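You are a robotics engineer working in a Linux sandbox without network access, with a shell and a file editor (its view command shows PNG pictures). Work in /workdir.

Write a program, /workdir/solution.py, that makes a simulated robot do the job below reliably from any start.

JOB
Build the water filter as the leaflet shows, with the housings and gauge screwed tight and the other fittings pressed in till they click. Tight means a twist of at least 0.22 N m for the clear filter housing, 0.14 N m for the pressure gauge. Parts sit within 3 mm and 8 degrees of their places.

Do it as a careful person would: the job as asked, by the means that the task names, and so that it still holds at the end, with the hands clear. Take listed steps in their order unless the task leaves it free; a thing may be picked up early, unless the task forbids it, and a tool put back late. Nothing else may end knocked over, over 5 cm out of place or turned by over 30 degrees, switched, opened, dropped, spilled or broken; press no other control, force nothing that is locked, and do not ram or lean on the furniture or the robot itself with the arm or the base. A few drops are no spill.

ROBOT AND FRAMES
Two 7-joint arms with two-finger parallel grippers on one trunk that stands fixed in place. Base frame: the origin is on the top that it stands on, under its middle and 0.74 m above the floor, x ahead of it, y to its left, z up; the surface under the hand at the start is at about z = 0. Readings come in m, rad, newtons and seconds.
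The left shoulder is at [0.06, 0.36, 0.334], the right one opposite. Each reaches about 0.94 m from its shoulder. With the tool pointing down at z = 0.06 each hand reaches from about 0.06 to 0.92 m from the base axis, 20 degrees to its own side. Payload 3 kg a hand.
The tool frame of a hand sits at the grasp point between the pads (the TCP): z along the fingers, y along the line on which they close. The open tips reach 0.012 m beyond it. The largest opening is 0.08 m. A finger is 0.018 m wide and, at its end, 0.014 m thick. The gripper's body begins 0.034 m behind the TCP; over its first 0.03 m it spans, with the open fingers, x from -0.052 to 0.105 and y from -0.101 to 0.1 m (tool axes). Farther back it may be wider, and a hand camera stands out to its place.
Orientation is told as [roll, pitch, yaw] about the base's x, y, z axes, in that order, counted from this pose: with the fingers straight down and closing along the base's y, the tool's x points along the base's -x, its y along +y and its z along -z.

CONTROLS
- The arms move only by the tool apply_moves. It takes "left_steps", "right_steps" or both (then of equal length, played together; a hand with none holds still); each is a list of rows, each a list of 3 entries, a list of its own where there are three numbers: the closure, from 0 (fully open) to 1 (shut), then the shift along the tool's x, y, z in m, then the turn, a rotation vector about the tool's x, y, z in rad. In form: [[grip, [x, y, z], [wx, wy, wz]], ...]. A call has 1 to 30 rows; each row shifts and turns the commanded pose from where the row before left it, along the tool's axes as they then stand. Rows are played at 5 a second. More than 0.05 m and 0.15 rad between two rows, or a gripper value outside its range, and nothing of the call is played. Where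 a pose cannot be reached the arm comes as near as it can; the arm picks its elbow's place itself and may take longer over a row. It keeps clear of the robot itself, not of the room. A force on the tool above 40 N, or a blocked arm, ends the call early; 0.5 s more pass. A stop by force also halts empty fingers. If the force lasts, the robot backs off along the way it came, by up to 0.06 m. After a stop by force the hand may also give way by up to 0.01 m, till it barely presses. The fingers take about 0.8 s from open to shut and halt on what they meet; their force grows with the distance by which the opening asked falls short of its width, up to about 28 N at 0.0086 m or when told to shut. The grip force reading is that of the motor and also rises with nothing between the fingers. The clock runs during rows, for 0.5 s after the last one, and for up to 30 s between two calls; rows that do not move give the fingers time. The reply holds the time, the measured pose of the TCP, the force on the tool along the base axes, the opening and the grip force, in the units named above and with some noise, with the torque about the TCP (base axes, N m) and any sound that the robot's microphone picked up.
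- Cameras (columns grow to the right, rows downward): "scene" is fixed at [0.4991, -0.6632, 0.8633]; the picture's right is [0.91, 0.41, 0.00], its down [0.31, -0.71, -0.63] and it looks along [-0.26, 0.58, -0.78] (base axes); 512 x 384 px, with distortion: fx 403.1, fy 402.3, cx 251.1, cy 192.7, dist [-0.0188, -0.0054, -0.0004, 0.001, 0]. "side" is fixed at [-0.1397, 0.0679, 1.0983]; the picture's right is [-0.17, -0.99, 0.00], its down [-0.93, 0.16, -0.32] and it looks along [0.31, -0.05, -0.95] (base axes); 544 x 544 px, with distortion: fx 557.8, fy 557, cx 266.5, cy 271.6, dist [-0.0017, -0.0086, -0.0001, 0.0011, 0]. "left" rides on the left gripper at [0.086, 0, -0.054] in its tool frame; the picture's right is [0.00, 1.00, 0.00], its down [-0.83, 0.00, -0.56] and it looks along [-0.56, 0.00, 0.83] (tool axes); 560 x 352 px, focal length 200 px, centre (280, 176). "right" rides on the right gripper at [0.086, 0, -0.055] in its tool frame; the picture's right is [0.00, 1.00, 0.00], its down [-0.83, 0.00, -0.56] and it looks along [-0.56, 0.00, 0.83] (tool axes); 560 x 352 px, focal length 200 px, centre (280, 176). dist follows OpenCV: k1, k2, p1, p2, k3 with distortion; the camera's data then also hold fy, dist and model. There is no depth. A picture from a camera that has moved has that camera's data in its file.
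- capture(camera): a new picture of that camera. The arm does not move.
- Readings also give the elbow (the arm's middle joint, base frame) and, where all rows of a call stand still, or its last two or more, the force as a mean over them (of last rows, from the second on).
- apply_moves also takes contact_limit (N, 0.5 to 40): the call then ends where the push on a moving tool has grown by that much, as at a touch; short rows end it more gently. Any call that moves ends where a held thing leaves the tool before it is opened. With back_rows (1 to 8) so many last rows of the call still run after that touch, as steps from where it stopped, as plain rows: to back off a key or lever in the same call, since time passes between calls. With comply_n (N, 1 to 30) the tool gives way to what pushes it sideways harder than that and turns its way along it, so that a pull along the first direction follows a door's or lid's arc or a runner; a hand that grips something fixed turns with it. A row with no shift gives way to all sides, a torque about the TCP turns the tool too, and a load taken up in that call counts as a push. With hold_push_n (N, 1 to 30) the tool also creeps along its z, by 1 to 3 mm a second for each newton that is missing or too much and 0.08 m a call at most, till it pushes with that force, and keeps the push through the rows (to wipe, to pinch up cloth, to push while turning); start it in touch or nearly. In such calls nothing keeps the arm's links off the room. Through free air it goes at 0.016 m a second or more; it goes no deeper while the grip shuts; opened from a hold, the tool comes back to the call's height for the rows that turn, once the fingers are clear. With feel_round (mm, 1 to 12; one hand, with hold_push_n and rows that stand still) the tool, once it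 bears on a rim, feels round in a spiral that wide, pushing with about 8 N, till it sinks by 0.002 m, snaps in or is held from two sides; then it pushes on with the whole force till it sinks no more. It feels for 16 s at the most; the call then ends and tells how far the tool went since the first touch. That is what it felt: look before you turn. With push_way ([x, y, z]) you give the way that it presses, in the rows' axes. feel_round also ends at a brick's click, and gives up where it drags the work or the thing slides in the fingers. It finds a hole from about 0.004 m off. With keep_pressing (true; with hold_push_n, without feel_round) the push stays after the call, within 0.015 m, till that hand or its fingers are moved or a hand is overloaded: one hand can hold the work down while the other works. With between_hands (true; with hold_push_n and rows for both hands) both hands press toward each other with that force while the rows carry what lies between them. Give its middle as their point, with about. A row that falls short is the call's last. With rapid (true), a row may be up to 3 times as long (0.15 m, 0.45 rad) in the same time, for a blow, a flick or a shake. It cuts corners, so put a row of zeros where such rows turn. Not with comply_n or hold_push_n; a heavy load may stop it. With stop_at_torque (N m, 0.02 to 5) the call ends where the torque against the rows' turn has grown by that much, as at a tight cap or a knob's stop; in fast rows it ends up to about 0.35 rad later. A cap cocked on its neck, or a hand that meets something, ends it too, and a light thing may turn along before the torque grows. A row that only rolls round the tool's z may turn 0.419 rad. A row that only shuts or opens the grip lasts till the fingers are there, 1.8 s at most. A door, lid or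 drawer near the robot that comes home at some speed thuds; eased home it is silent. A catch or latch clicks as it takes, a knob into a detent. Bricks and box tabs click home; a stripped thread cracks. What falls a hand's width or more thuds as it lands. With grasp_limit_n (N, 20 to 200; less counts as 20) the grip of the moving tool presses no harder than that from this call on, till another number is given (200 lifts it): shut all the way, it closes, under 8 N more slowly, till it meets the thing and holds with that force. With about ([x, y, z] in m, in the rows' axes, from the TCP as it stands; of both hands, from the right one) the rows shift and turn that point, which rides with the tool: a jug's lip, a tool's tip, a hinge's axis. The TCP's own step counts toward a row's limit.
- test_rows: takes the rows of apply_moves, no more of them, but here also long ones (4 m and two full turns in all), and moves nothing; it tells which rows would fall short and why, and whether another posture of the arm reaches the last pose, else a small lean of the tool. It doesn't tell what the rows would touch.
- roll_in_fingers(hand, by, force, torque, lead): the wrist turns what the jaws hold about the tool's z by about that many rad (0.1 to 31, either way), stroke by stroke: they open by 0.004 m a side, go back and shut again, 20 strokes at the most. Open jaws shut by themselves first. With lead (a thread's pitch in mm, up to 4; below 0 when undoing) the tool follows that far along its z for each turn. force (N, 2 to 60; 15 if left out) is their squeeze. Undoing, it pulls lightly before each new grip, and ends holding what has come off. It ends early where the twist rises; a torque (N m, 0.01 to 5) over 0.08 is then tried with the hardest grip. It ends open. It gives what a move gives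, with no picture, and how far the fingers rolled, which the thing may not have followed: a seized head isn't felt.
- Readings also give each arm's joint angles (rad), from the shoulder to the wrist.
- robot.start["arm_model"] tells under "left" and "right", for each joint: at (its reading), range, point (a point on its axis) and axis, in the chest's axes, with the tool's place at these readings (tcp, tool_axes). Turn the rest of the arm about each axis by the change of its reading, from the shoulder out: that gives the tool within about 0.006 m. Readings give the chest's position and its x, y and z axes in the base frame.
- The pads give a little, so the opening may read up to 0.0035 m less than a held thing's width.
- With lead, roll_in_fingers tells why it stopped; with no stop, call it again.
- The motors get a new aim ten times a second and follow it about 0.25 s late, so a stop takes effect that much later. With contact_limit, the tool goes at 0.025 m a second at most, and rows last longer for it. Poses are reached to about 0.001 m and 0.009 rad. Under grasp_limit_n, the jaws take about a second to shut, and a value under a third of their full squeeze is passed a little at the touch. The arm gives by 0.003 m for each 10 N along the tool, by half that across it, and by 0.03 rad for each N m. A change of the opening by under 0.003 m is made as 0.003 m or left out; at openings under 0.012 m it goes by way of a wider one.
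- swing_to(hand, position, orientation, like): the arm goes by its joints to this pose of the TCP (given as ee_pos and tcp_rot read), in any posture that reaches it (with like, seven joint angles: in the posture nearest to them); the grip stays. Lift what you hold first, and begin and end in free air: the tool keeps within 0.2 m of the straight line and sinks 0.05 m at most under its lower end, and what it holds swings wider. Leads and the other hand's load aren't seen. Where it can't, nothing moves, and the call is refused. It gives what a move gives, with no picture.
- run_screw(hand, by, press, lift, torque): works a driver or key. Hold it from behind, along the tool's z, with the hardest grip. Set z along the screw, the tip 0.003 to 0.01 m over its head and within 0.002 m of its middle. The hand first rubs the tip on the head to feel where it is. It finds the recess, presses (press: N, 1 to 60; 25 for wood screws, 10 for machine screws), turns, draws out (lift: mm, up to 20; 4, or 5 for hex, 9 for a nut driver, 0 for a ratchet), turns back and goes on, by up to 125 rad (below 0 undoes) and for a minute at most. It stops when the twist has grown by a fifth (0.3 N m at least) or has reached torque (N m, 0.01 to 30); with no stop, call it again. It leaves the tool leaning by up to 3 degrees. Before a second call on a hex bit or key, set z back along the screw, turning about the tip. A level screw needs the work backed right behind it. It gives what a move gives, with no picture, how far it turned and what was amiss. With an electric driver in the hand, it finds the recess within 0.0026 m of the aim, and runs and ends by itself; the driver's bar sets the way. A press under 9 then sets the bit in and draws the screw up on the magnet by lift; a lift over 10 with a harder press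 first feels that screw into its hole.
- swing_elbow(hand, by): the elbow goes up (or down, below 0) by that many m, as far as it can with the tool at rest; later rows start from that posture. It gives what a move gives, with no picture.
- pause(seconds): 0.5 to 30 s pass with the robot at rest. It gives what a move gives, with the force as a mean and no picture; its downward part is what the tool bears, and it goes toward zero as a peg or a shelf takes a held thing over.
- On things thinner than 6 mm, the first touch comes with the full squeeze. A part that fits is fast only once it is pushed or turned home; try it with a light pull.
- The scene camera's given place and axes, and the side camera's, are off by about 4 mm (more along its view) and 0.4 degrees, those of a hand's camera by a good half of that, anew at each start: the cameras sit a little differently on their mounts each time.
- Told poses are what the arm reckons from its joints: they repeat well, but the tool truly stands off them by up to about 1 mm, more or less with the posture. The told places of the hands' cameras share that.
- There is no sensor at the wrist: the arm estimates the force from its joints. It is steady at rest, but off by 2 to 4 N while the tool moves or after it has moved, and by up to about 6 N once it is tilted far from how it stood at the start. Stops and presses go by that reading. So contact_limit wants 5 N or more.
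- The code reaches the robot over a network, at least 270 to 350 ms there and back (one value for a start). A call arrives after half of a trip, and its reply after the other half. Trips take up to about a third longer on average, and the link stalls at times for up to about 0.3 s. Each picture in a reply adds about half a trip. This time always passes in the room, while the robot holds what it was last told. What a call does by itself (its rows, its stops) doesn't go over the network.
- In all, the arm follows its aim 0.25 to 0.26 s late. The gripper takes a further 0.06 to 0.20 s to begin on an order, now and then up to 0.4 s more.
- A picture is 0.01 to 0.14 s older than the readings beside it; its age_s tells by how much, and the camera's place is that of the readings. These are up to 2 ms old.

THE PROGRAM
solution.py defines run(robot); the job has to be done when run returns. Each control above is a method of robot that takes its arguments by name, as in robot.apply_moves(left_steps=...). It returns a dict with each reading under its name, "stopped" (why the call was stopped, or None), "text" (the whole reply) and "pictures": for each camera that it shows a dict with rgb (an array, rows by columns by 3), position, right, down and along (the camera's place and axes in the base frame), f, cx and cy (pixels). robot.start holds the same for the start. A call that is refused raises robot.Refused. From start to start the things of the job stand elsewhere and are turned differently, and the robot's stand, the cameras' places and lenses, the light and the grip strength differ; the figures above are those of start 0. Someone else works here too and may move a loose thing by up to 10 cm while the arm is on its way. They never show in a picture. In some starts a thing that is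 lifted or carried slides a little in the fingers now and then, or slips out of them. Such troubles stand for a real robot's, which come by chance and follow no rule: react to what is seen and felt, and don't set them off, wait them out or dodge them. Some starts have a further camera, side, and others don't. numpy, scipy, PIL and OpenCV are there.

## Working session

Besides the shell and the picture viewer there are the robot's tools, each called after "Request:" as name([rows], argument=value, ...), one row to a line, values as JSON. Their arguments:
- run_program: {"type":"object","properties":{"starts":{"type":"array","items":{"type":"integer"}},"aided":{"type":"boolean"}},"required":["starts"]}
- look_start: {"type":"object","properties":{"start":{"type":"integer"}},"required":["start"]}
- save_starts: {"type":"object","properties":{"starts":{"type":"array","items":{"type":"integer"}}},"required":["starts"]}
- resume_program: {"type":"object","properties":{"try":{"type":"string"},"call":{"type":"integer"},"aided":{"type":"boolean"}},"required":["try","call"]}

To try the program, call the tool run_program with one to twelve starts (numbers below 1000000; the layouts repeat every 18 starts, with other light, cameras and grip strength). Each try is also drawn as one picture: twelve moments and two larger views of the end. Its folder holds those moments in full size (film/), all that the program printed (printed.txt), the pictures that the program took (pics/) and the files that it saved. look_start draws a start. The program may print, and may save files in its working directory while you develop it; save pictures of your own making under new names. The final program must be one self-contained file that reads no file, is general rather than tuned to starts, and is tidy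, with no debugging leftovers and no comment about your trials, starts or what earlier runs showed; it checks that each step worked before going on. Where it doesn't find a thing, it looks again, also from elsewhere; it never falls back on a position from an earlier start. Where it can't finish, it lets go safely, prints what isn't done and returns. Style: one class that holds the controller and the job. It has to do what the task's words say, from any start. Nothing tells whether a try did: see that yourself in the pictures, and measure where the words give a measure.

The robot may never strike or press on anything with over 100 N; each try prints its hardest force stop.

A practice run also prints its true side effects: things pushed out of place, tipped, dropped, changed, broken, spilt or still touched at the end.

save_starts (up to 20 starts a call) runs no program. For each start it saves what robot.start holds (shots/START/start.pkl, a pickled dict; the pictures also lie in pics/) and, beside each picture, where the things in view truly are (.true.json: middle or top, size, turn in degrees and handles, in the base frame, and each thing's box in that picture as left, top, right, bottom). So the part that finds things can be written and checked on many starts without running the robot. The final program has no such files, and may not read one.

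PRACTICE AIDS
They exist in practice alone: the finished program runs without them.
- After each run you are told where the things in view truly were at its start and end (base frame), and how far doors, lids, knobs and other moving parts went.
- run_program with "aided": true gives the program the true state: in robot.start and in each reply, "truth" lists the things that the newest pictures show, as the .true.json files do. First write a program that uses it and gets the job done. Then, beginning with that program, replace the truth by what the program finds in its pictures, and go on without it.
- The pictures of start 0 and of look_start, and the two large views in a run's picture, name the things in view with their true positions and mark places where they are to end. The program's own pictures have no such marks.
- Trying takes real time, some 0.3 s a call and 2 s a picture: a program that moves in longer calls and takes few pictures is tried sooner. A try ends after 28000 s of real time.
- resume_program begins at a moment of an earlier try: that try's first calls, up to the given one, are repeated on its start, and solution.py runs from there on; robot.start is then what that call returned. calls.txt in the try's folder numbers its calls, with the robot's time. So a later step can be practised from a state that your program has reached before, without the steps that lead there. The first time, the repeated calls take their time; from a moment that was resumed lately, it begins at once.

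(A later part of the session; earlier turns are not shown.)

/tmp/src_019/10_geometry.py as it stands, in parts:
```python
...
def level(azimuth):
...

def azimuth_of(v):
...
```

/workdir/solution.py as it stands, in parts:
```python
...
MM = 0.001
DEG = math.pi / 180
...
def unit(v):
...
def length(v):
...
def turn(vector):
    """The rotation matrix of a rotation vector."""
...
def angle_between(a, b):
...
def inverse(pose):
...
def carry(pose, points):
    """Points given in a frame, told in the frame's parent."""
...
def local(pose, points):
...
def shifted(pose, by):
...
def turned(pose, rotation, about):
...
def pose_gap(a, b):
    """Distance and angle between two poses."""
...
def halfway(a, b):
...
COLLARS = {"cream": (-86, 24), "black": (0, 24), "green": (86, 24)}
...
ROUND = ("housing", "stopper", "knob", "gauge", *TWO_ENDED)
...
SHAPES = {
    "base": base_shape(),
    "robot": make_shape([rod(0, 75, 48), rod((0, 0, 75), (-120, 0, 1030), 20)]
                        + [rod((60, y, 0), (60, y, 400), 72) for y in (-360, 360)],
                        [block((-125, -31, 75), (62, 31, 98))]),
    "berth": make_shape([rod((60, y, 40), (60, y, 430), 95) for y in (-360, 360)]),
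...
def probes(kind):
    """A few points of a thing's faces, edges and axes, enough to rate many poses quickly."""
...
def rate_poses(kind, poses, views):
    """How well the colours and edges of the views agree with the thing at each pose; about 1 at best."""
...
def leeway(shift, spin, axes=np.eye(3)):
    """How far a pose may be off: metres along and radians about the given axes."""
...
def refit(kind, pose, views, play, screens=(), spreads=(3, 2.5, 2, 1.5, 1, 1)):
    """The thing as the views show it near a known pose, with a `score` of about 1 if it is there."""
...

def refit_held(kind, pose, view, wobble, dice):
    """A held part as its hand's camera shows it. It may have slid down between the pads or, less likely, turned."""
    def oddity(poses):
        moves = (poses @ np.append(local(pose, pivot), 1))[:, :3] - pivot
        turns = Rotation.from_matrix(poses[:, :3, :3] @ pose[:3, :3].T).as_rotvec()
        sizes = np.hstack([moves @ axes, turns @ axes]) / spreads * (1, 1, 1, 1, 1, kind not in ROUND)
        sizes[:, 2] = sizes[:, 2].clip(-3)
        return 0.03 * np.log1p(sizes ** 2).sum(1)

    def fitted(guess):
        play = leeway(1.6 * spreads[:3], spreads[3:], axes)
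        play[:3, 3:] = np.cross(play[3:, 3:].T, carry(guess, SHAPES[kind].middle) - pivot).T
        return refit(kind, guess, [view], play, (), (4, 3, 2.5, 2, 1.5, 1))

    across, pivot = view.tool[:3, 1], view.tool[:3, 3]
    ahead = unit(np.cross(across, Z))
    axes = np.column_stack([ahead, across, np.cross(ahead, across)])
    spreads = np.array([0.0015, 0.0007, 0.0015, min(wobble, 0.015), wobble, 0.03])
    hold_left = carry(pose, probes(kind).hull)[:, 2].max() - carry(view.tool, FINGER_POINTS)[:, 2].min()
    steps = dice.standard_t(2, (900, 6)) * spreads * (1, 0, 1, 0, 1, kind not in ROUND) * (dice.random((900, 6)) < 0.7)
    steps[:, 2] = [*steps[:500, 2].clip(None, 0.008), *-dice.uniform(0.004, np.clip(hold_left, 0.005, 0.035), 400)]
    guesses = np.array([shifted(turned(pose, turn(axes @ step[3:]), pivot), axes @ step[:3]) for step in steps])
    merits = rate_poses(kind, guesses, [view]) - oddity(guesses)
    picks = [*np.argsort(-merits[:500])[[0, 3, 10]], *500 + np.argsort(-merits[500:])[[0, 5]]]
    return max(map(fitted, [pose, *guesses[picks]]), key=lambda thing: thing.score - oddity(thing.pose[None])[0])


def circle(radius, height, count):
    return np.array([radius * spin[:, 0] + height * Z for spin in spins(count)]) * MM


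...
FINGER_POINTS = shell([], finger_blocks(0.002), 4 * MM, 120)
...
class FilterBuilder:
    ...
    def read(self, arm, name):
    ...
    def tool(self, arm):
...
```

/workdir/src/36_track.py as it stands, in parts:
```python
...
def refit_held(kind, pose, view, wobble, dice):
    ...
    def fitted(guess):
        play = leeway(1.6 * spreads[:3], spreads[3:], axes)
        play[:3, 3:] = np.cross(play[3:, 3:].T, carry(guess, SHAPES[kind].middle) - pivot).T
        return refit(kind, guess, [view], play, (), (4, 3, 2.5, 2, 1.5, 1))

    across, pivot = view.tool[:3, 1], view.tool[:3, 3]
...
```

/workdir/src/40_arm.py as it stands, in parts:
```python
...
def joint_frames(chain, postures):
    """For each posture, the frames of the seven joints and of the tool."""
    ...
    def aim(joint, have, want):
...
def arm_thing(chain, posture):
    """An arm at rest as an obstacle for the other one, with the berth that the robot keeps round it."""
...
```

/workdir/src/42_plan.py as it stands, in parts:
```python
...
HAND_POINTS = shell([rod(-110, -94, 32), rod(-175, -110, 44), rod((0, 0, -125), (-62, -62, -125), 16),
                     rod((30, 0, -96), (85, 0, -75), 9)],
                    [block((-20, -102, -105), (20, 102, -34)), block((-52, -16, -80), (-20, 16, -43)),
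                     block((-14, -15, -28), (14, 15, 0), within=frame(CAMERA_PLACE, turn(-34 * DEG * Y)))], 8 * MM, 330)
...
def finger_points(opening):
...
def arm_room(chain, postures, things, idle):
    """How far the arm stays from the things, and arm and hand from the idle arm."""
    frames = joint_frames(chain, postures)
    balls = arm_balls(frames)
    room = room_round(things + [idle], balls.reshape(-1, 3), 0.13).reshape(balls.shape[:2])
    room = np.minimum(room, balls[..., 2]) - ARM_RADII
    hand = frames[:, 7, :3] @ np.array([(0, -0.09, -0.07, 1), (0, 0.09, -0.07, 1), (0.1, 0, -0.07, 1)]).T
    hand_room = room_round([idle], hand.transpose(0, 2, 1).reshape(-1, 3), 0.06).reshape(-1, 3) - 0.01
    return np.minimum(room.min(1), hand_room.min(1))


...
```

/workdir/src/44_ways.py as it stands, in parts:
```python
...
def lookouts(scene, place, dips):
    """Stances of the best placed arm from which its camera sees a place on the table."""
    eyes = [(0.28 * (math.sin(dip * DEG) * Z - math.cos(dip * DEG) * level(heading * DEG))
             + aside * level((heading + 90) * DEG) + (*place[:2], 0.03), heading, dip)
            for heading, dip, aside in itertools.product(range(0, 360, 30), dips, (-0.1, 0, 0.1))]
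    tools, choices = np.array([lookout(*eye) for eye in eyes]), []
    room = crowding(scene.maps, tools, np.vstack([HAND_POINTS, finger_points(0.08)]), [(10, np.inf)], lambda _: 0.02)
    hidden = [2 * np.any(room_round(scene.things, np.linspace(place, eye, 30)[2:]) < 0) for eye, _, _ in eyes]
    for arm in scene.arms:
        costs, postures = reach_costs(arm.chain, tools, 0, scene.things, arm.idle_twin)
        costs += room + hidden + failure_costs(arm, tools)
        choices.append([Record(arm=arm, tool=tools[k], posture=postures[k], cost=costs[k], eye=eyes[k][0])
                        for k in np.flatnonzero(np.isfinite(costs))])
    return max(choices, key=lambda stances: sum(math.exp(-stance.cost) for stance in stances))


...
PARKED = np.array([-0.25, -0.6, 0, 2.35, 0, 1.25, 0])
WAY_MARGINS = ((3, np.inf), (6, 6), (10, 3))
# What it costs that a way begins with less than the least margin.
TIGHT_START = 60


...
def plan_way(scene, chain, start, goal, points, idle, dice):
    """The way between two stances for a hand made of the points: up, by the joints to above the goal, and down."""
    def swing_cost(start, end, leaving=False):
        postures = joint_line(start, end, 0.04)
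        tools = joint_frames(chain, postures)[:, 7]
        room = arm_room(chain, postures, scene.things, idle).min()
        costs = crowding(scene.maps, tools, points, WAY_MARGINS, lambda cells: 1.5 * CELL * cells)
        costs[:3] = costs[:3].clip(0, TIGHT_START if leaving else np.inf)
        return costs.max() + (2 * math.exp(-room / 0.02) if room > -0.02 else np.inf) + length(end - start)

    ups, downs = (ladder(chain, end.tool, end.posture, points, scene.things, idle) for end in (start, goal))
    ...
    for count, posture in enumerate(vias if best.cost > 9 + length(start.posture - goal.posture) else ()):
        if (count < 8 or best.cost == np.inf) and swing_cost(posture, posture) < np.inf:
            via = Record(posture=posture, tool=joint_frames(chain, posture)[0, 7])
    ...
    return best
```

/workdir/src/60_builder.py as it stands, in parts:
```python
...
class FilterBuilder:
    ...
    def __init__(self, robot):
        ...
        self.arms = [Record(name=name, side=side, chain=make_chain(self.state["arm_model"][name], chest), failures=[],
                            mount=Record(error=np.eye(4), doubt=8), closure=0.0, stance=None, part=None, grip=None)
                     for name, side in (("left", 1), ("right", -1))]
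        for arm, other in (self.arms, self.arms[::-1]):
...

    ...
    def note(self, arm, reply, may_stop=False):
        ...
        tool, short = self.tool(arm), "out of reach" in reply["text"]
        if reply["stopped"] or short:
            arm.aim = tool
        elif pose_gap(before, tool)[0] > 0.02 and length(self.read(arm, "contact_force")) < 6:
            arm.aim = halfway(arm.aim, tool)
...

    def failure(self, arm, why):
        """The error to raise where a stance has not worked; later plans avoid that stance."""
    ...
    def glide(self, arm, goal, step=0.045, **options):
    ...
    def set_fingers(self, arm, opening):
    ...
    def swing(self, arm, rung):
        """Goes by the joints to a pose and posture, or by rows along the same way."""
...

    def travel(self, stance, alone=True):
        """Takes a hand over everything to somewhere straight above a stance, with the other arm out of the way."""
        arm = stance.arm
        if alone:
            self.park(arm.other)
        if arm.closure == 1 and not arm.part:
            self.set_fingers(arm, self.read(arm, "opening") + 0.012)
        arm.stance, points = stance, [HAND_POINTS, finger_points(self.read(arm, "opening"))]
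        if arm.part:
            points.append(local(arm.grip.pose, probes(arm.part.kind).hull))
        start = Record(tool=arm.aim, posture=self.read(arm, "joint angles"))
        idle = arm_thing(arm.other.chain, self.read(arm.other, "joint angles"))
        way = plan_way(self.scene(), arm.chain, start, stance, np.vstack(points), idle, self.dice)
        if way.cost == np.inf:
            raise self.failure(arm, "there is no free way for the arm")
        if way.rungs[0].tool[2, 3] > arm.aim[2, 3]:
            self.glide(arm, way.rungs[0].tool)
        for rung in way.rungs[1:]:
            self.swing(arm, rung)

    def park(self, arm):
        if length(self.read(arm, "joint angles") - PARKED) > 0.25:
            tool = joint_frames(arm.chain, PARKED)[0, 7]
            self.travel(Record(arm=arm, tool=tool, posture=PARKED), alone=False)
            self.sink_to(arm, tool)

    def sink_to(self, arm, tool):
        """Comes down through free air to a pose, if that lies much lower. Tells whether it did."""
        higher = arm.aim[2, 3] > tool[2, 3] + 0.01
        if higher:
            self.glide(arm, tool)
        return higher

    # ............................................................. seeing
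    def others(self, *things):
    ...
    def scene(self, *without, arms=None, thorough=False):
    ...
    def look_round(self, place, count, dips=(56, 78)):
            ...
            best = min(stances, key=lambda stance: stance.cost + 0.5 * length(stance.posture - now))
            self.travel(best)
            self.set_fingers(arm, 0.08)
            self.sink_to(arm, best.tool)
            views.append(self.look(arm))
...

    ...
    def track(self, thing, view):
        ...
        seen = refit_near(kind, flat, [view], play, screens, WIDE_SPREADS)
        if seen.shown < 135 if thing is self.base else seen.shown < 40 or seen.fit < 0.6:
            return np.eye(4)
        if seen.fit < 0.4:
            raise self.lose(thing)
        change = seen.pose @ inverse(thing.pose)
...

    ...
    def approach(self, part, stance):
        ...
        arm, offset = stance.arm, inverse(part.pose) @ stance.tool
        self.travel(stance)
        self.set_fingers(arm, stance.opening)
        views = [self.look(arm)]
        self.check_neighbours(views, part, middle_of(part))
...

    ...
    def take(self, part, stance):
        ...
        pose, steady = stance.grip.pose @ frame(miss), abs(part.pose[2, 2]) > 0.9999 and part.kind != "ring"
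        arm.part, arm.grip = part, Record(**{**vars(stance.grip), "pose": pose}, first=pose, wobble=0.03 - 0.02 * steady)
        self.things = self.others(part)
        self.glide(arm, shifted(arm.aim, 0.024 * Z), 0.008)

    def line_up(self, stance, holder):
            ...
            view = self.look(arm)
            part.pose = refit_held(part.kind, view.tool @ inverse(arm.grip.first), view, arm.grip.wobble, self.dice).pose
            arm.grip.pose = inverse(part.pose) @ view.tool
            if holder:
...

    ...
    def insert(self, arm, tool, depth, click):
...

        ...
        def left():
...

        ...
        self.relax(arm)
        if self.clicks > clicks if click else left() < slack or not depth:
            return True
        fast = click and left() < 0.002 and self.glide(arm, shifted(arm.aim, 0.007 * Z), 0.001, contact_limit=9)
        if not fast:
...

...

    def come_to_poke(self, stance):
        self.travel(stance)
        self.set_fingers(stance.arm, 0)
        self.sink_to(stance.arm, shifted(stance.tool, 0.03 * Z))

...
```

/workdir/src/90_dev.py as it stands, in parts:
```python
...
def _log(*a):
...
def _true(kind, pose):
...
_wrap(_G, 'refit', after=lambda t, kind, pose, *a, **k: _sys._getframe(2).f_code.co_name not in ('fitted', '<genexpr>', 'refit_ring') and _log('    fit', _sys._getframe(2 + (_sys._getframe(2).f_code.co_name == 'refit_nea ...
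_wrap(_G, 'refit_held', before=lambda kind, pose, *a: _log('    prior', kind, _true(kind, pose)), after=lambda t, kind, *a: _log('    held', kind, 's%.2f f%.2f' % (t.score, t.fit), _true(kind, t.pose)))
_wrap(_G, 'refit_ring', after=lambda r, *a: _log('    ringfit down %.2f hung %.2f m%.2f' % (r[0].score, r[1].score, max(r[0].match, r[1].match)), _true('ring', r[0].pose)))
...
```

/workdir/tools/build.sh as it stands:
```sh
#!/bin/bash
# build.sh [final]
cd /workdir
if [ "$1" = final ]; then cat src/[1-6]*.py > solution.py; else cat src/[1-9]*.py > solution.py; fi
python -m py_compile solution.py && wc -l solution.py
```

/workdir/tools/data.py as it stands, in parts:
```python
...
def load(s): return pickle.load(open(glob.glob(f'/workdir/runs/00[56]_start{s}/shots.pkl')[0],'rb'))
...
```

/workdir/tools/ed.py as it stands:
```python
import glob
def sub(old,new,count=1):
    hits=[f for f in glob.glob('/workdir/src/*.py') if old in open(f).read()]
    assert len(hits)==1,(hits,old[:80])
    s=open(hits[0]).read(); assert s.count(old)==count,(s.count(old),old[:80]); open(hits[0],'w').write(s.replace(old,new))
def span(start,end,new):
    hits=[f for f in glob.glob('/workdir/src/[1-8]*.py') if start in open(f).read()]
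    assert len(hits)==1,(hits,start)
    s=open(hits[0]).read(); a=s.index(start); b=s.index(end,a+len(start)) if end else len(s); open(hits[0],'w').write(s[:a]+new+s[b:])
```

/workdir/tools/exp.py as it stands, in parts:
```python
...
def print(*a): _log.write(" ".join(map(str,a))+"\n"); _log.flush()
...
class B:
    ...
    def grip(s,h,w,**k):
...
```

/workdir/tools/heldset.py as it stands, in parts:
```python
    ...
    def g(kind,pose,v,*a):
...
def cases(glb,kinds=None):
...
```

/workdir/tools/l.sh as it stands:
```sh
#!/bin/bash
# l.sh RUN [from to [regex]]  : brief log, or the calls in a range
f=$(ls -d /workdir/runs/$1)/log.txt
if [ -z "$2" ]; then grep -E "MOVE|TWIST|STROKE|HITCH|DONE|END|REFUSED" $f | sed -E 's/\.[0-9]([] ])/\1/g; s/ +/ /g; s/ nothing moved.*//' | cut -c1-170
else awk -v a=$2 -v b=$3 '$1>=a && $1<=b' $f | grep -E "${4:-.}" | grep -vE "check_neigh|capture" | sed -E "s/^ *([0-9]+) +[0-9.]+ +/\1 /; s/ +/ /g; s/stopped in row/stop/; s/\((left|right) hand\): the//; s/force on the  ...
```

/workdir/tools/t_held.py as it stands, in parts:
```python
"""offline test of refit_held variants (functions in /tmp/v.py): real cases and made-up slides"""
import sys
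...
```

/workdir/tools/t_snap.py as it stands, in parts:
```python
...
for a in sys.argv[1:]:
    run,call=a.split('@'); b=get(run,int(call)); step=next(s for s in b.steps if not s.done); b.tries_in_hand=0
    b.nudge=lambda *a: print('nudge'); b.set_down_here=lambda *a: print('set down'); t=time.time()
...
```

```bash
cd /workdir/tools; export OMP_NUM_THREADS=1; cat > /tmp/a.py <<'E'
from ed import *
span("def refit_held(","def circle(",'''def refit_held(kind, grip, view, dice):
    """A held part as its hand's camera shows it. It may have turned between the pads or, more likely, slid.

    It slides the way that was down at some time since it was taken. Its `merit` allows for how odd its pose is.
    """
    def oddity(poses):
        moves = ((poses @ np.append(local(pose, pivot), 1))[:, :3] - pivot) @ axes
        turns = Rotation.from_matrix(poses[:, :3, :3] @ pose[:3, :3].T).as_rotvec() @ axes * (1, 1, kind not in ROUND)
        aside = moves[:, None] - (moves @ downs[:30].T).clip(0)[..., None] * downs[:30]
        still, slid, spun = (np.log1p(sizes ** 2).sum(-1) for sizes in
                             (moves / spreads[:3], aside / spreads[:3], turns / spreads[3:]))
        return 0.03 * (np.minimum(still, 2.3 + slid.min(1)) + spun)

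    def fitted(guess):
        play = leeway(1.6 * spreads[:3], spreads[3:], axes)
        play[:3, 3:] = np.cross(play[3:, 3:].T, carry(guess, SHAPES[kind].middle) - pivot).T
        thing = refit(kind, guess, [view], play, (), (4, 3, 2.5, 2, 1.5, 1))
        thing.merit = thing.score - oddity(thing.pose[None])[0]
        return thing

    pose, across, pivot = view.tool @ inverse(grip.first), view.tool[:3, 1], view.tool[:3, 3]
    ahead = unit(np.cross(across, Z))
    axes = np.column_stack([ahead, across, np.cross(ahead, across)])
    spreads = np.array([0.0015, 0.0007, 0.0015, min(grip.wobble, 0.015), grip.wobble, 0.03])
    x, _, z = view.tool[:3, :3] @ grip.down @ axes
    angles = math.atan2(x, -z) * dice.uniform(-1, 2, 400).clip(0, 1)
    downs = np.column_stack([np.sin(angles), 0 * angles, -np.cos(angles)])
    part, fingers = (points @ axes @ downs.T for points in
                     (carry(pose, probes(kind).hull), carry(view.tool, FINGER_POINTS)))
    steps = dice.standard_t(2, (900, 6)) * spreads * (1, 0, 1, 0, 1, kind not in ROUND) * (dice.random((900, 6)) < 0.7)
    steps[:, 2] = steps[:, 2].clip(None, 0.008)
    steps[500:, :3] += downs * dice.uniform(0.004, np.clip(fingers.max(0) - part.min(0), 0.005, 0.035))[:, None]
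    guesses = np.array([shifted(turned(pose, turn(axes @ step[3:]), pivot), axes @ step[:3]) for step in steps])
    merits = rate_poses(kind, guesses, [view]) - oddity(guesses)
    picks = [*np.argsort(-merits[:500])[[0, 3, 10]], *500 + np.argsort(-merits[500:])[[0, 5]]]
    return max(map(fitted, [pose, view.tool @ inverse(grip.pose), *guesses[picks]]), key=lambda thing: thing.merit)


''')
E
python < /tmp/a.py
cat > t_pairs.py <<'E'
"""held looks in sequence: error at the last look before insertion for several ways of joining the looks"""
import sys
from lib import *
import heldset,lib
old=open('/workdir/runs/021_start108/solution.py').read(); O=dict(vars(lib)); exec(old[old.index('def refit_held'):old.index('def circle')],O)
out=[]
for i,c in enumerate(heldset.cases(sys.argv[1])):
    if c.n==1 or i==0: g=Record(first=c.grip,pose=c.grip,down=-(c.was@c.grip)[2,:3],wobble=0.01 if abs(c.was[2,2])>0.9999 and c.kind!='ring' else 0.03); hist=[]
    if not c.true or c.n>4: continue
    v=c.get(); sh=SHAPES[c.kind]; pose=c.tool@inverse(c.grip)
    true=np.array(c.true['centre'])-(pose[:3,:3]@np.array([1.7,0,3.3])*MM if c.kind=='spout' else 0)
    def err(P):
        t=angle_between(P[:3,2],Z)/DEG; dt=min(abs(t-c.true['tilt']),abs(180-t-c.true['tilt'])); e=(carry(P,sh.middle)-true)*1e3
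        return [length(e[:2])+max(dt-0.5,0)*DEG*sh.reach*700,abs(e[2])]
    a=O['refit_held'](c.kind,pose,v,g.wobble,np.random.default_rng(i)); t=refit_held(c.kind,g,v,np.random.default_rng(i)); g.pose=inverse(t.pose)@c.tool
    hist.append((t.merit,g.pose))
    if len(hist)>1:
        (m0,g0),(m1,g1)=hist[-2:]; P0=c.tool@inverse(g0); near=pose_gap(P0,t.pose)[0]<0.004
        out.append(dict(run=c.run,call=c.call,kind='cart' if c.kind in COLLARS else c.kind,fake=0,prior=err(pose),old=err(a.pose),new=err(t.pose),first=err(P0),best=err(P0 if m0>m1+0.1 else t.pose),mean=err(halfway(P0,t.pose) if near else P0 if m0>m1+0.1 else t.pose)))
pickle.dump(out,open(f'/tmp/h{sys.argv[2]}.pkl','wb'))
E
while pgrep -f heldset.py >/dev/null; do sleep 5; done; cat /tmp/ex.log | cut -c1-80 | head; sed 's/^python t_held.py.*/python t_pairs.py "01*" 0 \& python t_pairs.py "02*" 1; wait/' t_held.sh > t_pairs.sh; bash t_pairs.sh
```

```text
Still running in the background as job /tmp/bash_jobs.1000/ab0d2d66d91b (pid 10750).
```

```bash
cat /tmp/bash_jobs.1000/ab0d2d66d91b/std{out,err} | cut -c1-260; cd /workdir/tools; python - <<'G'
import pickle,numpy as np
O=pickle.load(open('/tmp/h0.pkl','rb'))+pickle.load(open('/tmp/h1.pkl','rb'))
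for o in O:
    if max(o[v][0] for v in ('old','new','mean'))>3.6: print(o['run'],o['call'],o['kind'],*[f"{v} {o[v][0]:.1f}" for v in list(o)[4:]])
G
```

```text
diverged at 29 of 29
Not done: ring, ring, cream, black, green, housing, housing, housing, elbow, gau
Not done: housing, elbow, gauge, stopper, knob, spout (there is no way to get th
Not done: elbow, gauge, stopper, knob, spout (the arm did not get through).
The left arm is not clear yet: the arm did not get through.
The left arm is not clear yet: the arm did not get through.
The left arm is not clear yet: the arm did not get through.
The left arm is not clear yet: the arm did not get through.
cart         109 | prior [ 0.7  1.6 24.5] z1.4 | old [ 0.8  1.4 26.7] z1.1 | new [0.8 1.5 6.6] z1.1 | first [ 0.9  1.6 13. ] z1.6 | best [0.8 1.4 6.6] z1.1 | mean [0.8 1.4 6.8] z1.3
elbow         89 | prior [1.3 2.7 7.7] z2.1 | old [1.  2.6 4.1] z1.3 | new [1.  2.9 5.2] z1.3 | first [1.  2.9 5.9] z1.7 | best [1.  3.  5.2] z1.2 | mean [1.  2.9 5.5] z1.4
gauge         44 | prior [0.9 1.6 2.9] z2.1 | old [1.1 2.2 2.3] z1.7 | new [1.1 2.5 3. ] z1.6 | first [1.4 2.4 3. ] z2.4 | best [1.1 2.5 3. ] z1.6 | mean [1.4 2.3 2.7] z2.0
housing      116 | prior [ 0.9  2.4 16.8] z1.8 | old [1.1 2.2 9.1] z1.6 | new [1.1 2.5 9.7] z1.6 | first [ 1.1  2.4 15.7] z2.0 | best [1.1 2.4 9.7] z1.6 | mean [1.1 2.3 9.7] z1.6
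knob          32 | prior [1.  2.5 9.2] z1.8 | old [0.8 1.9 8.4] z2.4 | new [0.9 1.7 8.6] z2.5 | first [0.9 1.8 8.5] z2.2 | best [0.9 1.7 8.6] z2.5 | mean [0.9 1.8 8.5] z2.2
ring         119 | prior [ 1.8  4.2 10.1] z2.0 | old [1.1 2.1 9.9] z2.3 | new [1.2 2.2 9.8] z2.3 | first [1.2 2.7 9.8] z2.5 | best [1.1 2.2 9.8] z2.1 | mean [1.1 2.5 9.8] z2.2
spout         29 | prior [ 1.5  8.  13. ] z3.7 | old [ 1.3  9.  20.4] z4.0 | new [ 1.1  7.  13.8] z4.4 | first [ 1.3  6.3 15.2] z4.8 | best [ 1.1  7.  15.2] z4.3 | mean [ 1.1  7.  15.2] z4.5
stopper       40 | prior [0.8 1.4 2.3] z1.7 | old [0.9 1.3 1.6] z1.7 | new [0.9 1.5 2.9] z1.8 | first [0.8 1.6 8.7] z2.8 | best [0.9 1.5 4.3] z2.3 | mean [0.8 1.5 4.3] z2.3
018_start1 574 housing prior 16.3 old 9.1 new 9.7 first 15.7 best 9.7 mean 9.7
018_start12 674 spout prior 5.8 old 8.6 new 9.1 first 9.2 best 9.1 mean 9.2
018_start12 684 spout prior 13.0 old 13.2 new 13.8 first 15.2 best 15.2 mean 15.2
018_start15 43 ring prior 4.5 old 1.7 new 1.4 first 6.5 best 1.4 mean 3.9
018_start7 758 spout prior 9.1 old 10.7 new 7.1 first 12.0 best 7.1 mean 7.1
018_start7 761 spout prior 8.1 old 7.5 new 5.4 first 5.6 best 5.4 mean 5.4
018_start7 763 spout prior 8.0 old 20.4 new 7.0 first 5.1 best 7.0 mean 7.0
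018_start8 455 housing prior 2.4 old 5.2 new 5.0 first 2.2 best 5.0 mean 3.6
019_start10 287 elbow prior 2.1 old 3.6 new 3.3 first 4.8 best 3.3 mean 4.2
019_start14 283 housing prior 3.9 old 4.2 new 4.4 first 3.3 best 4.4 mean 3.8
019_start14 333 elbow prior 7.7 old 4.1 new 5.2 first 5.9 best 5.2 mean 5.5
019_start14 585 stopper prior 1.0 old 0.8 new 0.9 first 4.3 best 4.3 mean 4.3
019_start17 401 elbow prior 2.3 old 3.7 new 3.8 first 3.6 best 3.8 mean 3.7
019_start4 345 elbow prior 2.6 old 3.5 new 3.6 first 3.5 best 3.6 mean 3.5
020_start100 42 ring prior 5.1 old 5.4 new 6.3 first 2.8 best 6.3 mean 6.3
020_start100 74 ring prior 1.7 old 3.8 new 2.2 first 2.6 best 2.2 mean 2.4
020_start106 406 spout prior 2.3 old 4.4 new 1.1 first 0.9 best 1.1 mean 1.0
020_start92 62 ring prior 10.1 old 9.9 new 9.8 first 9.8 best 9.8 mean 9.8
020_start97 84 ring prior 4.5 old 0.8 new 4.1 first 4.2 best 4.1 mean 4.1
021_start113 42 ring prior 0.5 old 3.3 new 3.7 first 3.8 best 3.8 mean 3.5
021_start113 156 cart prior 24.5 old 26.7 new 6.5 first 13.0 best 6.5 mean 6.5
021_start113 158 cart prior 23.3 old 3.9 new 6.6 first 7.0 best 6.6 mean 6.8
021_start113 405 housing prior 0.8 old 0.8 new 5.9 first 5.5 best 5.9 mean 5.7
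021_start118 414 knob prior 9.2 old 8.4 new 8.6 first 8.5 best 8.6 mean 8.5
021_start125 297 housing prior 15.9 old 4.8 new 1.9 first 2.6 best 1.9 mean 2.0
```

```bash
cd /workdir/tools; export OMP_NUM_THREADS=1; cat > /tmp/a.py <<'E'
from ed import *
sub('''    It slides the way that was down at some time since it was taken. Its `merit` allows for how odd its pose is.
''','''    It slides the way that was down at some time since it was taken.
''')
sub('''        thing = refit(kind, guess, [view], play, (), (4, 3, 2.5, 2, 1.5, 1))
        thing.merit = thing.score - oddity(thing.pose[None])[0]
        return thing
''','''        return refit(kind, guess, [view], play, (), (4, 3, 2.5, 2, 1.5, 1))
''')
sub('''    return max(map(fitted, [pose, view.tool @ inverse(grip.pose), *guesses[picks]]), key=lambda thing: thing.merit)
''','''    return max(map(fitted, [pose, view.tool @ inverse(grip.pose), *guesses[picks]]),
               key=lambda thing: thing.score - oddity(thing.pose[None])[0])
''')
sub('''            part.pose = refit_held(part.kind, view.tool @ inverse(arm.grip.first), view, arm.grip.wobble, self.dice).pose
''','''            part.pose = refit_held(part.kind, arm.grip, view, self.dice).pose
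''')
sub('''        arm.part, arm.grip = part, Record(**{**vars(stance.grip), "pose": pose}, first=pose, wobble=0.03 - 0.02 * steady)
        self.things = self.others(part)
''','''        arm.grip = Record(**vars(stance.grip), first=pose, down=-tool[2, :3], wobble=0.01 if steady else 0.03)
        arm.part, arm.grip.pose, self.things = part, pose, self.others(part)
''')
sub("""before=lambda kind, pose, *a: _log('    prior', kind, _true(kind, pose))""","""before=lambda kind, g, v, *a: _log('    prior', kind, _true(kind, v.tool @ inverse(g.first)))""")
# ways
sub('''WAY_MARGINS = ((3, np.inf), (6, 6), (10, 3))
# What it costs that a way begins with less than the least margin.
TIGHT_START = 60
''','''# What it costs that a way is tight at one of its ends; in between it may not be.
TIGHT = 40
WAY_MARGINS = ((0, np.inf), (3, TIGHT), (6, 6), (10, 3))
''')
sub('''        costs[:3] = costs[:3].clip(0, TIGHT_START if leaving else np.inf)
''','''        costs[:3] = costs[:3].clip(0, 2 * TIGHT if leaving else np.inf)
        costs[3:-3][costs[3:-3] > TIGHT] = np.inf
''')
sub("swing_cost(posture, posture) < np.inf","swing_cost(posture, posture) < TIGHT")
sub("if (count < 8 or best.cost == np.inf) and","if (count < 8 or best.cost > TIGHT) and")
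sub('''    """How far the arm stays from the things, and arm and hand from the idle arm."""
''','''    """How far the arm stays from the things, arm and hand from the idle arm, and the wrist from the shoulder."""
''')
sub('''    return np.minimum(room.min(1), hand_room.min(1))
''','''    wrist, axle = balls[:, -1] - chain.shoulder, frames[:, 1, :3, 2]
    wrist_room = np.linalg.norm(wrist - axle * np.sum(wrist * axle, 1, keepdims=True).clip(-0.08, 0.08), axis=1) - 0.14
    return np.min([room.min(1), hand_room.min(1), 4 * wrist_room], 0)
''')
span('''    def travel(''','''    def sink_to''','''    def travel(self, stance, alone=True):
        """Takes a hand over everything to somewhere straight above a stance, with the other arm out of the way."""
        arm = stance.arm
        if alone:
            self.park(arm.other)
        if arm.closure == 1 and not arm.part:
            self.set_fingers(arm, self.read(arm, "opening") + 0.012)
        if arm.jammed:
            away = min((arm.aim[:3, 3] - each.chain.shoulder for each in self.arms), key=length)
            self.glide(arm, shifted(arm.aim, 0.015 * level(azimuth_of(away)) + 0.005 * Z))
        opening = self.read(arm, "opening") if arm.part else stance.opening
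        arm.stance, points = stance, [HAND_POINTS, finger_points(opening)]
        if arm.part:
            points.append(local(arm.grip.pose, probes(arm.part.kind).hull))
        start = Record(tool=arm.aim, posture=self.read(arm, "joint angles"))
        idle = arm_thing(arm.other.chain, self.read(arm.other, "joint angles"))
        way = plan_way(self.scene(), arm.chain, start, stance, np.vstack(points), idle, self.dice)
        if way.cost == np.inf:
            raise self.failure(arm, "there is no free way for the arm")
        if way.rungs[0].tool[2, 3] > arm.aim[2, 3]:
            self.glide(arm, way.rungs[0].tool)
        if not arm.part:
            self.set_fingers(arm, opening)
        for rung in way.rungs[1:]:
            self.swing(arm, rung)

    def park(self, arm):
        if length(self.read(arm, "joint angles") - PARKED) > 0.25:
            tool = joint_frames(arm.chain, PARKED)[0, 7]
            self.travel(Record(arm=arm, tool=tool, posture=PARKED, opening=self.read(arm, "opening")), alone=False)
            self.sink_to(arm, tool)

''')
sub('''            self.travel(best)
            self.set_fingers(arm, 0.08)
''','''            self.travel(best)
''')
sub('''        self.travel(stance)
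        self.set_fingers(arm, stance.opening)
''','''        self.travel(stance)
''')
sub('''choices.append([Record(arm=arm, tool=tools[k], posture=postures[k], cost=costs[k], eye=eyes[k][0])''','''choices.append([Record(arm=arm, tool=tools[k], posture=postures[k], cost=costs[k], opening=0.08, eye=eyes[k][0])''')
sub('''    def come_to_poke(self, stance):
        self.travel(stance)
        self.set_fingers(stance.arm, 0)
''','''    def come_to_poke(self, stance):
        self.travel(stance)
''')
sub('''        if reply["stopped"] or short:
            arm.aim = tool
''','''        arm.jammed = short and not arm.jammed
        if reply["stopped"] or short:
            arm.aim = tool
''')
sub('''                            mount=Record(error=np.eye(4), doubt=8), closure=0.0, stance=None, part=None, grip=None)
''','''                            mount=Record(error=np.eye(4), doubt=8), closure=0.0, stance=None, part=None, jammed=False)
''')
sub('''        if seen.shown < 135 if thing is self.base else seen.shown < 40 or seen.fit < 0.6:
            return np.eye(4)
        if seen.fit < 0.4:
''','''        if seen.shown < 135 if thing is self.base else seen.shown < 40 or 0.25 < seen.fit < 0.6:
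            return np.eye(4)
        if seen.fit < 0.4:
''')
sub('''        if self.clicks > clicks if click else left() < slack or not depth:
''','''        if self.clicks > clicks if click else -0.005 < left() < slack or not depth:
''')
sub('''        fast = click and left() < 0.002 and''','''        fast = click and left() < 0.002 and''')
E
python < /tmp/a.py; python t_snap.py 020_start90@108 020_start100@98 021_start108@101; cat ../src/10_geometry.py | sed -n 1,110p | grep -n "^def \|^import\|^from\|^[A-Z]"| cut -c1-100 | tr '\n' ';'
```

```text
020_start90@108 ring up [-0. -0.  1.] held -> left [326.  -8.  70.] tilt50 op14 c20.3 True [0.   0.   1.   0.06] 0.0 w4 1s
  way 89.81057922834724 [array([189., 338.,  83.]), array([483., 226., 389.]), array([326.,  -8., 160.])]
020_start100@98 ring up [-0.15  0.    0.99] held -> right [ 318. -117.   68.] tilt35 op10 c3.3 True [0.   0.   1.   0.06] 0.0 w4 2s
  way 1.665881441389069 [array([ 301., -125.,  157.]), array([ 318., -117.,  158.])]
replayed to 102 ['advance', 'find_again', 'look_round', 'look', 'snapshot', 'call']
1:import functools;2:import itertools;3:import math;4:from types import SimpleNamespace as Record;6:import cv2;7:import numpy as np;8:from scipy.spatial.transform import Rotation;10:MM = 0.001;11:DEG = math.pi / 180;12:X, Y, Z = np.eye(3);13:DOWN = np.diag([-1.0, 1.0, -1.0]);14:CORNERS = np.array(list(itertools.product((-1, 1), repeat=3)));19:def unit(v):;23:def length(v):;27:def wrap(angle):;31:def turn(vector):;36:def turn_vector(matrix):;40:def turn_onto(a, b):;48:def angle_between(a, b):;52:def level(azimuth):;56:def azimuth_of(v):;60:def roll_pitch_yaw(axes):;66:def frame(place=(0, 0, 0), axes=np.eye(3)):;72:def inverse(pose):;76:def carry(pose, points):;81:def local(pose, points):;85:def shifted(pose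, by):;89:def turned(pose, rotation, about):;93:def pose_gap(a, b):;99:def halfway(a, b):;103:def between(a, b, step=0.045, angle=0.135):;110:def helix(start, axis, angle, sink, pace):;Traceback (most recent call last):
  File "/workdir/tools/t_snap.py", line 9, in <module>
    try: m=b.choose_move(step,2)
           ~~~~~~~~~~~~~^^^^^^^^
  File "/workdir/src/60_builder.py", line 631, in choose_move
    best = min((self.plan(part, goal if part.kind == step.kind else None, depth, detour, thorough)
                for part in held or self.loose_parts(step.kind)), key=lambda move: move.cost)
ValueError: min() iterable argument is empty
```

```bash
cd /workdir; tools/s.sh 021_start125 343 351 | cut -c1-150; tools/s.sh 021_start117 428 450 | grep -v "track\|approach"| cut -c1-130;  tools/s.sh 021_start117 278 297 | grep "MOVE"; tools/s.sh 021_start117 404 410;  tools/s.sh 021_start118 310 316 | grep -v track
```

```text
343 . l 3 [332.0 517.5 46.1] op 36.3 
344 . l 2 [331.6 516.7 105.8] op 36.3 
345 . l swing [357.9 424.9 164.5] op 36.3 dq0.06
346 prior elbow [354.1 431.6 149.9] err[2.1 -2.4 -0.1] tilt 0.2/4 yaw 29.9/-137.0
346 held elbow s0.81 f0.52 [352.7 433.5 150.2] err[0.7 -0.5 0.2] tilt 3.1/4 yaw 30.7/-137.0
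346 track grey board sockets s0.87 f0.68 d[0.3 -0.4 0.0] [353.6 384.7 11.0] err[0.6 -0.3 0.0] tilt 0.0/0 yaw -86.2/-86.0
346 track grey board sockets s0.91 f0.75 d[0.6 -0.3 0.0] [352.9 384.8 11.0] err[-0.1 -0.2 0.0] tilt 0.0/0 yaw -86.2/-86.0
347 . l 3 [359.3 421.3 69.0] op 36.3 
348 prior elbow [355.2 428.7 54.8] err[2.2 -2.3 -0.2] tilt 3.1/1 yaw 29.2/-137.0
348 held elbow s0.85 f0.50 [353.5 431.5 55.6] err[0.5 0.5 0.6] tilt 2.9/1 yaw 28.8/-137.0
348 track grey board sockets s0.48 f0.37 d[-0.2 0.2 0.0] [353.4 384.9 11.0] err[0.4 -0.1 0.0] tilt 0.0/0 yaw -86.2/-86.0
348 track grey board sockets s0.52 f0.38 d[-0.1 -0.2 0.0] [349.5 382.5 11.0] err[-3.5 -2.5 0.0] tilt 0.0/0 yaw -86.2/-86.0
349 . l 9 C8 [359.5 421.5 55.1] e[-0.2 0.0 11.7] op 26.4 ! stop 7
350 . l 4 C8 [359.5 421.4 43.5] op 0.0 
350 HITCH elbow slipped out of the fingers 
351 . l 1 [359.4 421.4 43.5] op 11.9 
428 . r 5 [249.2 39.7 103.3] op 32.8 
428 DONE stopper 
428 MOVE knob left [184.0 -254.6 22.9] tilt39 op47 c2.1 -> left [189.0 47.1 56.4] tilt60 op47 c6.2 final w29 z16 gc1.6 cpu73 real1
429 . r 2 [249.4 39.5 163.2] op 32.8 
430 . r swing [446.7 -458.8 461.1] op 32.8 dq0.01
431 . l 1 [446.4 458.2 492.1] op 55.0 
432 . l swing [184.1 -255.2 112.9] op 55.0 dq0.01
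433 . l 1 [184.3 -255.1 112.9] op 47.0 
435 . l 2 [184.5 -255.1 55.4] op 47.0 
437 . l 12 C8 [184.9 -255.0 22.9] op 47.0 
438 . l 1 [184.9 -255.0 23.0] op 29.0 
439 . l 3 [184.6 -254.8 46.8] op 29.0 
439 HITCH RuntimeError there is no free way for the arm 
439 MOVE knob held -> left [189.0 47.5 56.4] tilt60 op47 c18.2 final w29 z16 gc1.6 cpu75 real1873
440 . l 2 [184.6 -254.4 106.4] op 29.0 
441 . l swing [560.7 209.7 253.2] op 29.0 dq0.29
442 REFUSED swing_to it found no way there; nothing moved {hand: left, position: [0.18895936257526608, 0.047469289757545545, 0.116
443 . l 29 [189.3 47.0 115.0] e[0.3 -0.4 -1.4] op 29.0 
444 prior knob [189.2 39.7 108.2] err[0.2 0.7 -1.8] tilt 0.2/2
444 held knob s1.01 f0.70 [189.3 38.7 108.3] err[0.3 -0.3 -1.7] tilt 0.2/2
445 . l 1 [190.8 48.2 83.0] op 29.0 
446 prior knob [190.8 40.9 76.2] err[0.8 -0.1 -1.8] tilt 0.2/2
446 held knob s1.04 f0.75 [191.0 40.0 75.9] err[1.0 -1.0 -2.1] tilt 0.1/2
447 . l 9 C8 [190.4 48.2 68.6] e[-0.2 -0.3 11.2] op 29.0 ! stop 7
448 . l 4 C8 [190.1 48.2 68.3] e[-0.5 -0.3 11.0] op 29.0 ! stop 2
449 . l 5 {hold_push_n: 26, feel_round: 4} [189.4 47.9 55.4] e[-0.7 -0.3 -12.9] op 29.0 ! the left tool went since the first touch
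450 . l 5 [189.8 48.1 95.3] op 47.0 
450 DONE knob 
450 MOVE spout right [408.0 -387.3 126.0] tilt28 op61 c0.5 -> right [130.7 40.6 150.7] tilt30 op61 c0.8 final w9 z115 gc0.5 cpu76 
278 MOVE elbow right [314.0 368.3 23.4] tilt0 op45 c2.2 -> right [379.3 252.5 23.4] tilt0 op55 c18.0 w37 z30 gc0.3 cpu47 real1289
297 MOVE elbow left [380.2 258.6 25.4] tilt48 op55 c2.3 -> left [298.2 329.1 45.9] tilt42 op55 c10.6 w37 z36 gc0.3 cpu60 real1345
404 . r 11 {rapid: False} [309.7 37.3 67.9] op 39.0 
405 . r 6 T0.8 [308.5 37.9 68.2] e[0.4 0.4 1.5] op 39.0 
406 . r 11 {rapid: False} [310.0 37.0 67.8] op 39.0 
407 . r 2 T0.8 [309.3 36.9 67.8] e[-0.1 0.0 1.0] op 39.0 
408 . r 9 T0.5 [308.3 37.1 67.7] e[0.2 -0.0 1.0] op 39.0 ! stop 9  torque grew by the amount asked
409 . r 3 [308.3 37.1 67.7] op 39.0 
410 . r 1 [308.6 36.9 67.7] op 50.0 
410 TWIST 1.18 run3.00
410 DONE gauge run3.00
410 MOVE stopper right [293.9 224.4 38.8] tilt45 op33 c1.2 -> right [249.2 39.9 62.1] tilt45 op33 c1.8 final w15 z27 gc0.8 cpu65 real1809
310 prior gauge [322.8 -14.4 76.7] err[-0.2 -1.4 -1.3] tilt 0.0/0
310 held gauge s1.12 f0.90 [323.0 -13.2 76.4] err[-0.0 -0.2 -1.6] tilt 0.0/0
311 . l 7 C8 [323.2 -13.3 80.6] e[0.2 0.7 4.6] op 38.4 ! stop 7
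312 . l 2 C8 [323.0 -13.3 80.2] e[0.0 0.7 4.3] op 38.4 ! stop 2
313 . l 5 {hold_push_n: 9, feel_round: 4} [322.9 -12.7 75.9] e[-0.1 0.6 -4.3] op 38.4 ! the left tool went since the first touch: [0.0001, 0.0, 0.0] s
314 . l 5 [322.5 -12.6 115.7] op 57.4 
315 check_seat gauge s1.24 f0.91 d[0.2 0.2 -0.6] [323.5 -13.2 56.4] err[0.5 -0.2 -0.6] tilt 0.1/0
315 STROKE gauge right [323.4 -13.4 67.2] tilt30 op50 c21.4 sweep60
316 . l 2 [322.8 -12.3 175.9] op 57.4 
```

```bash
cd /workdir/tools; export OMP_NUM_THREADS=1; sed -i 's/b.tries_in_hand=0$/b.tries_in_hand=0; [x.failures.clear() for x in b.arms]/' t_snap.py; python t_snap.py 021_start108@102; cd ..; tools/build.sh; python -m pyflakes solution.py 2>/dev/null | head
```

```text
021_start108@102 ring up [-0.2  -0.07 -0.98] left [186. 380.  31.] tilt56 op14 c5.3 -> left [320.   0.  70.] tilt45 op10 c2.2 True [0.   0.   1.   0.05] 0.0 w4 2s
  way 52.319779252383704 [array([308., 549., 222.]), array([186., 380., 151.])]
2351 solution.py
```

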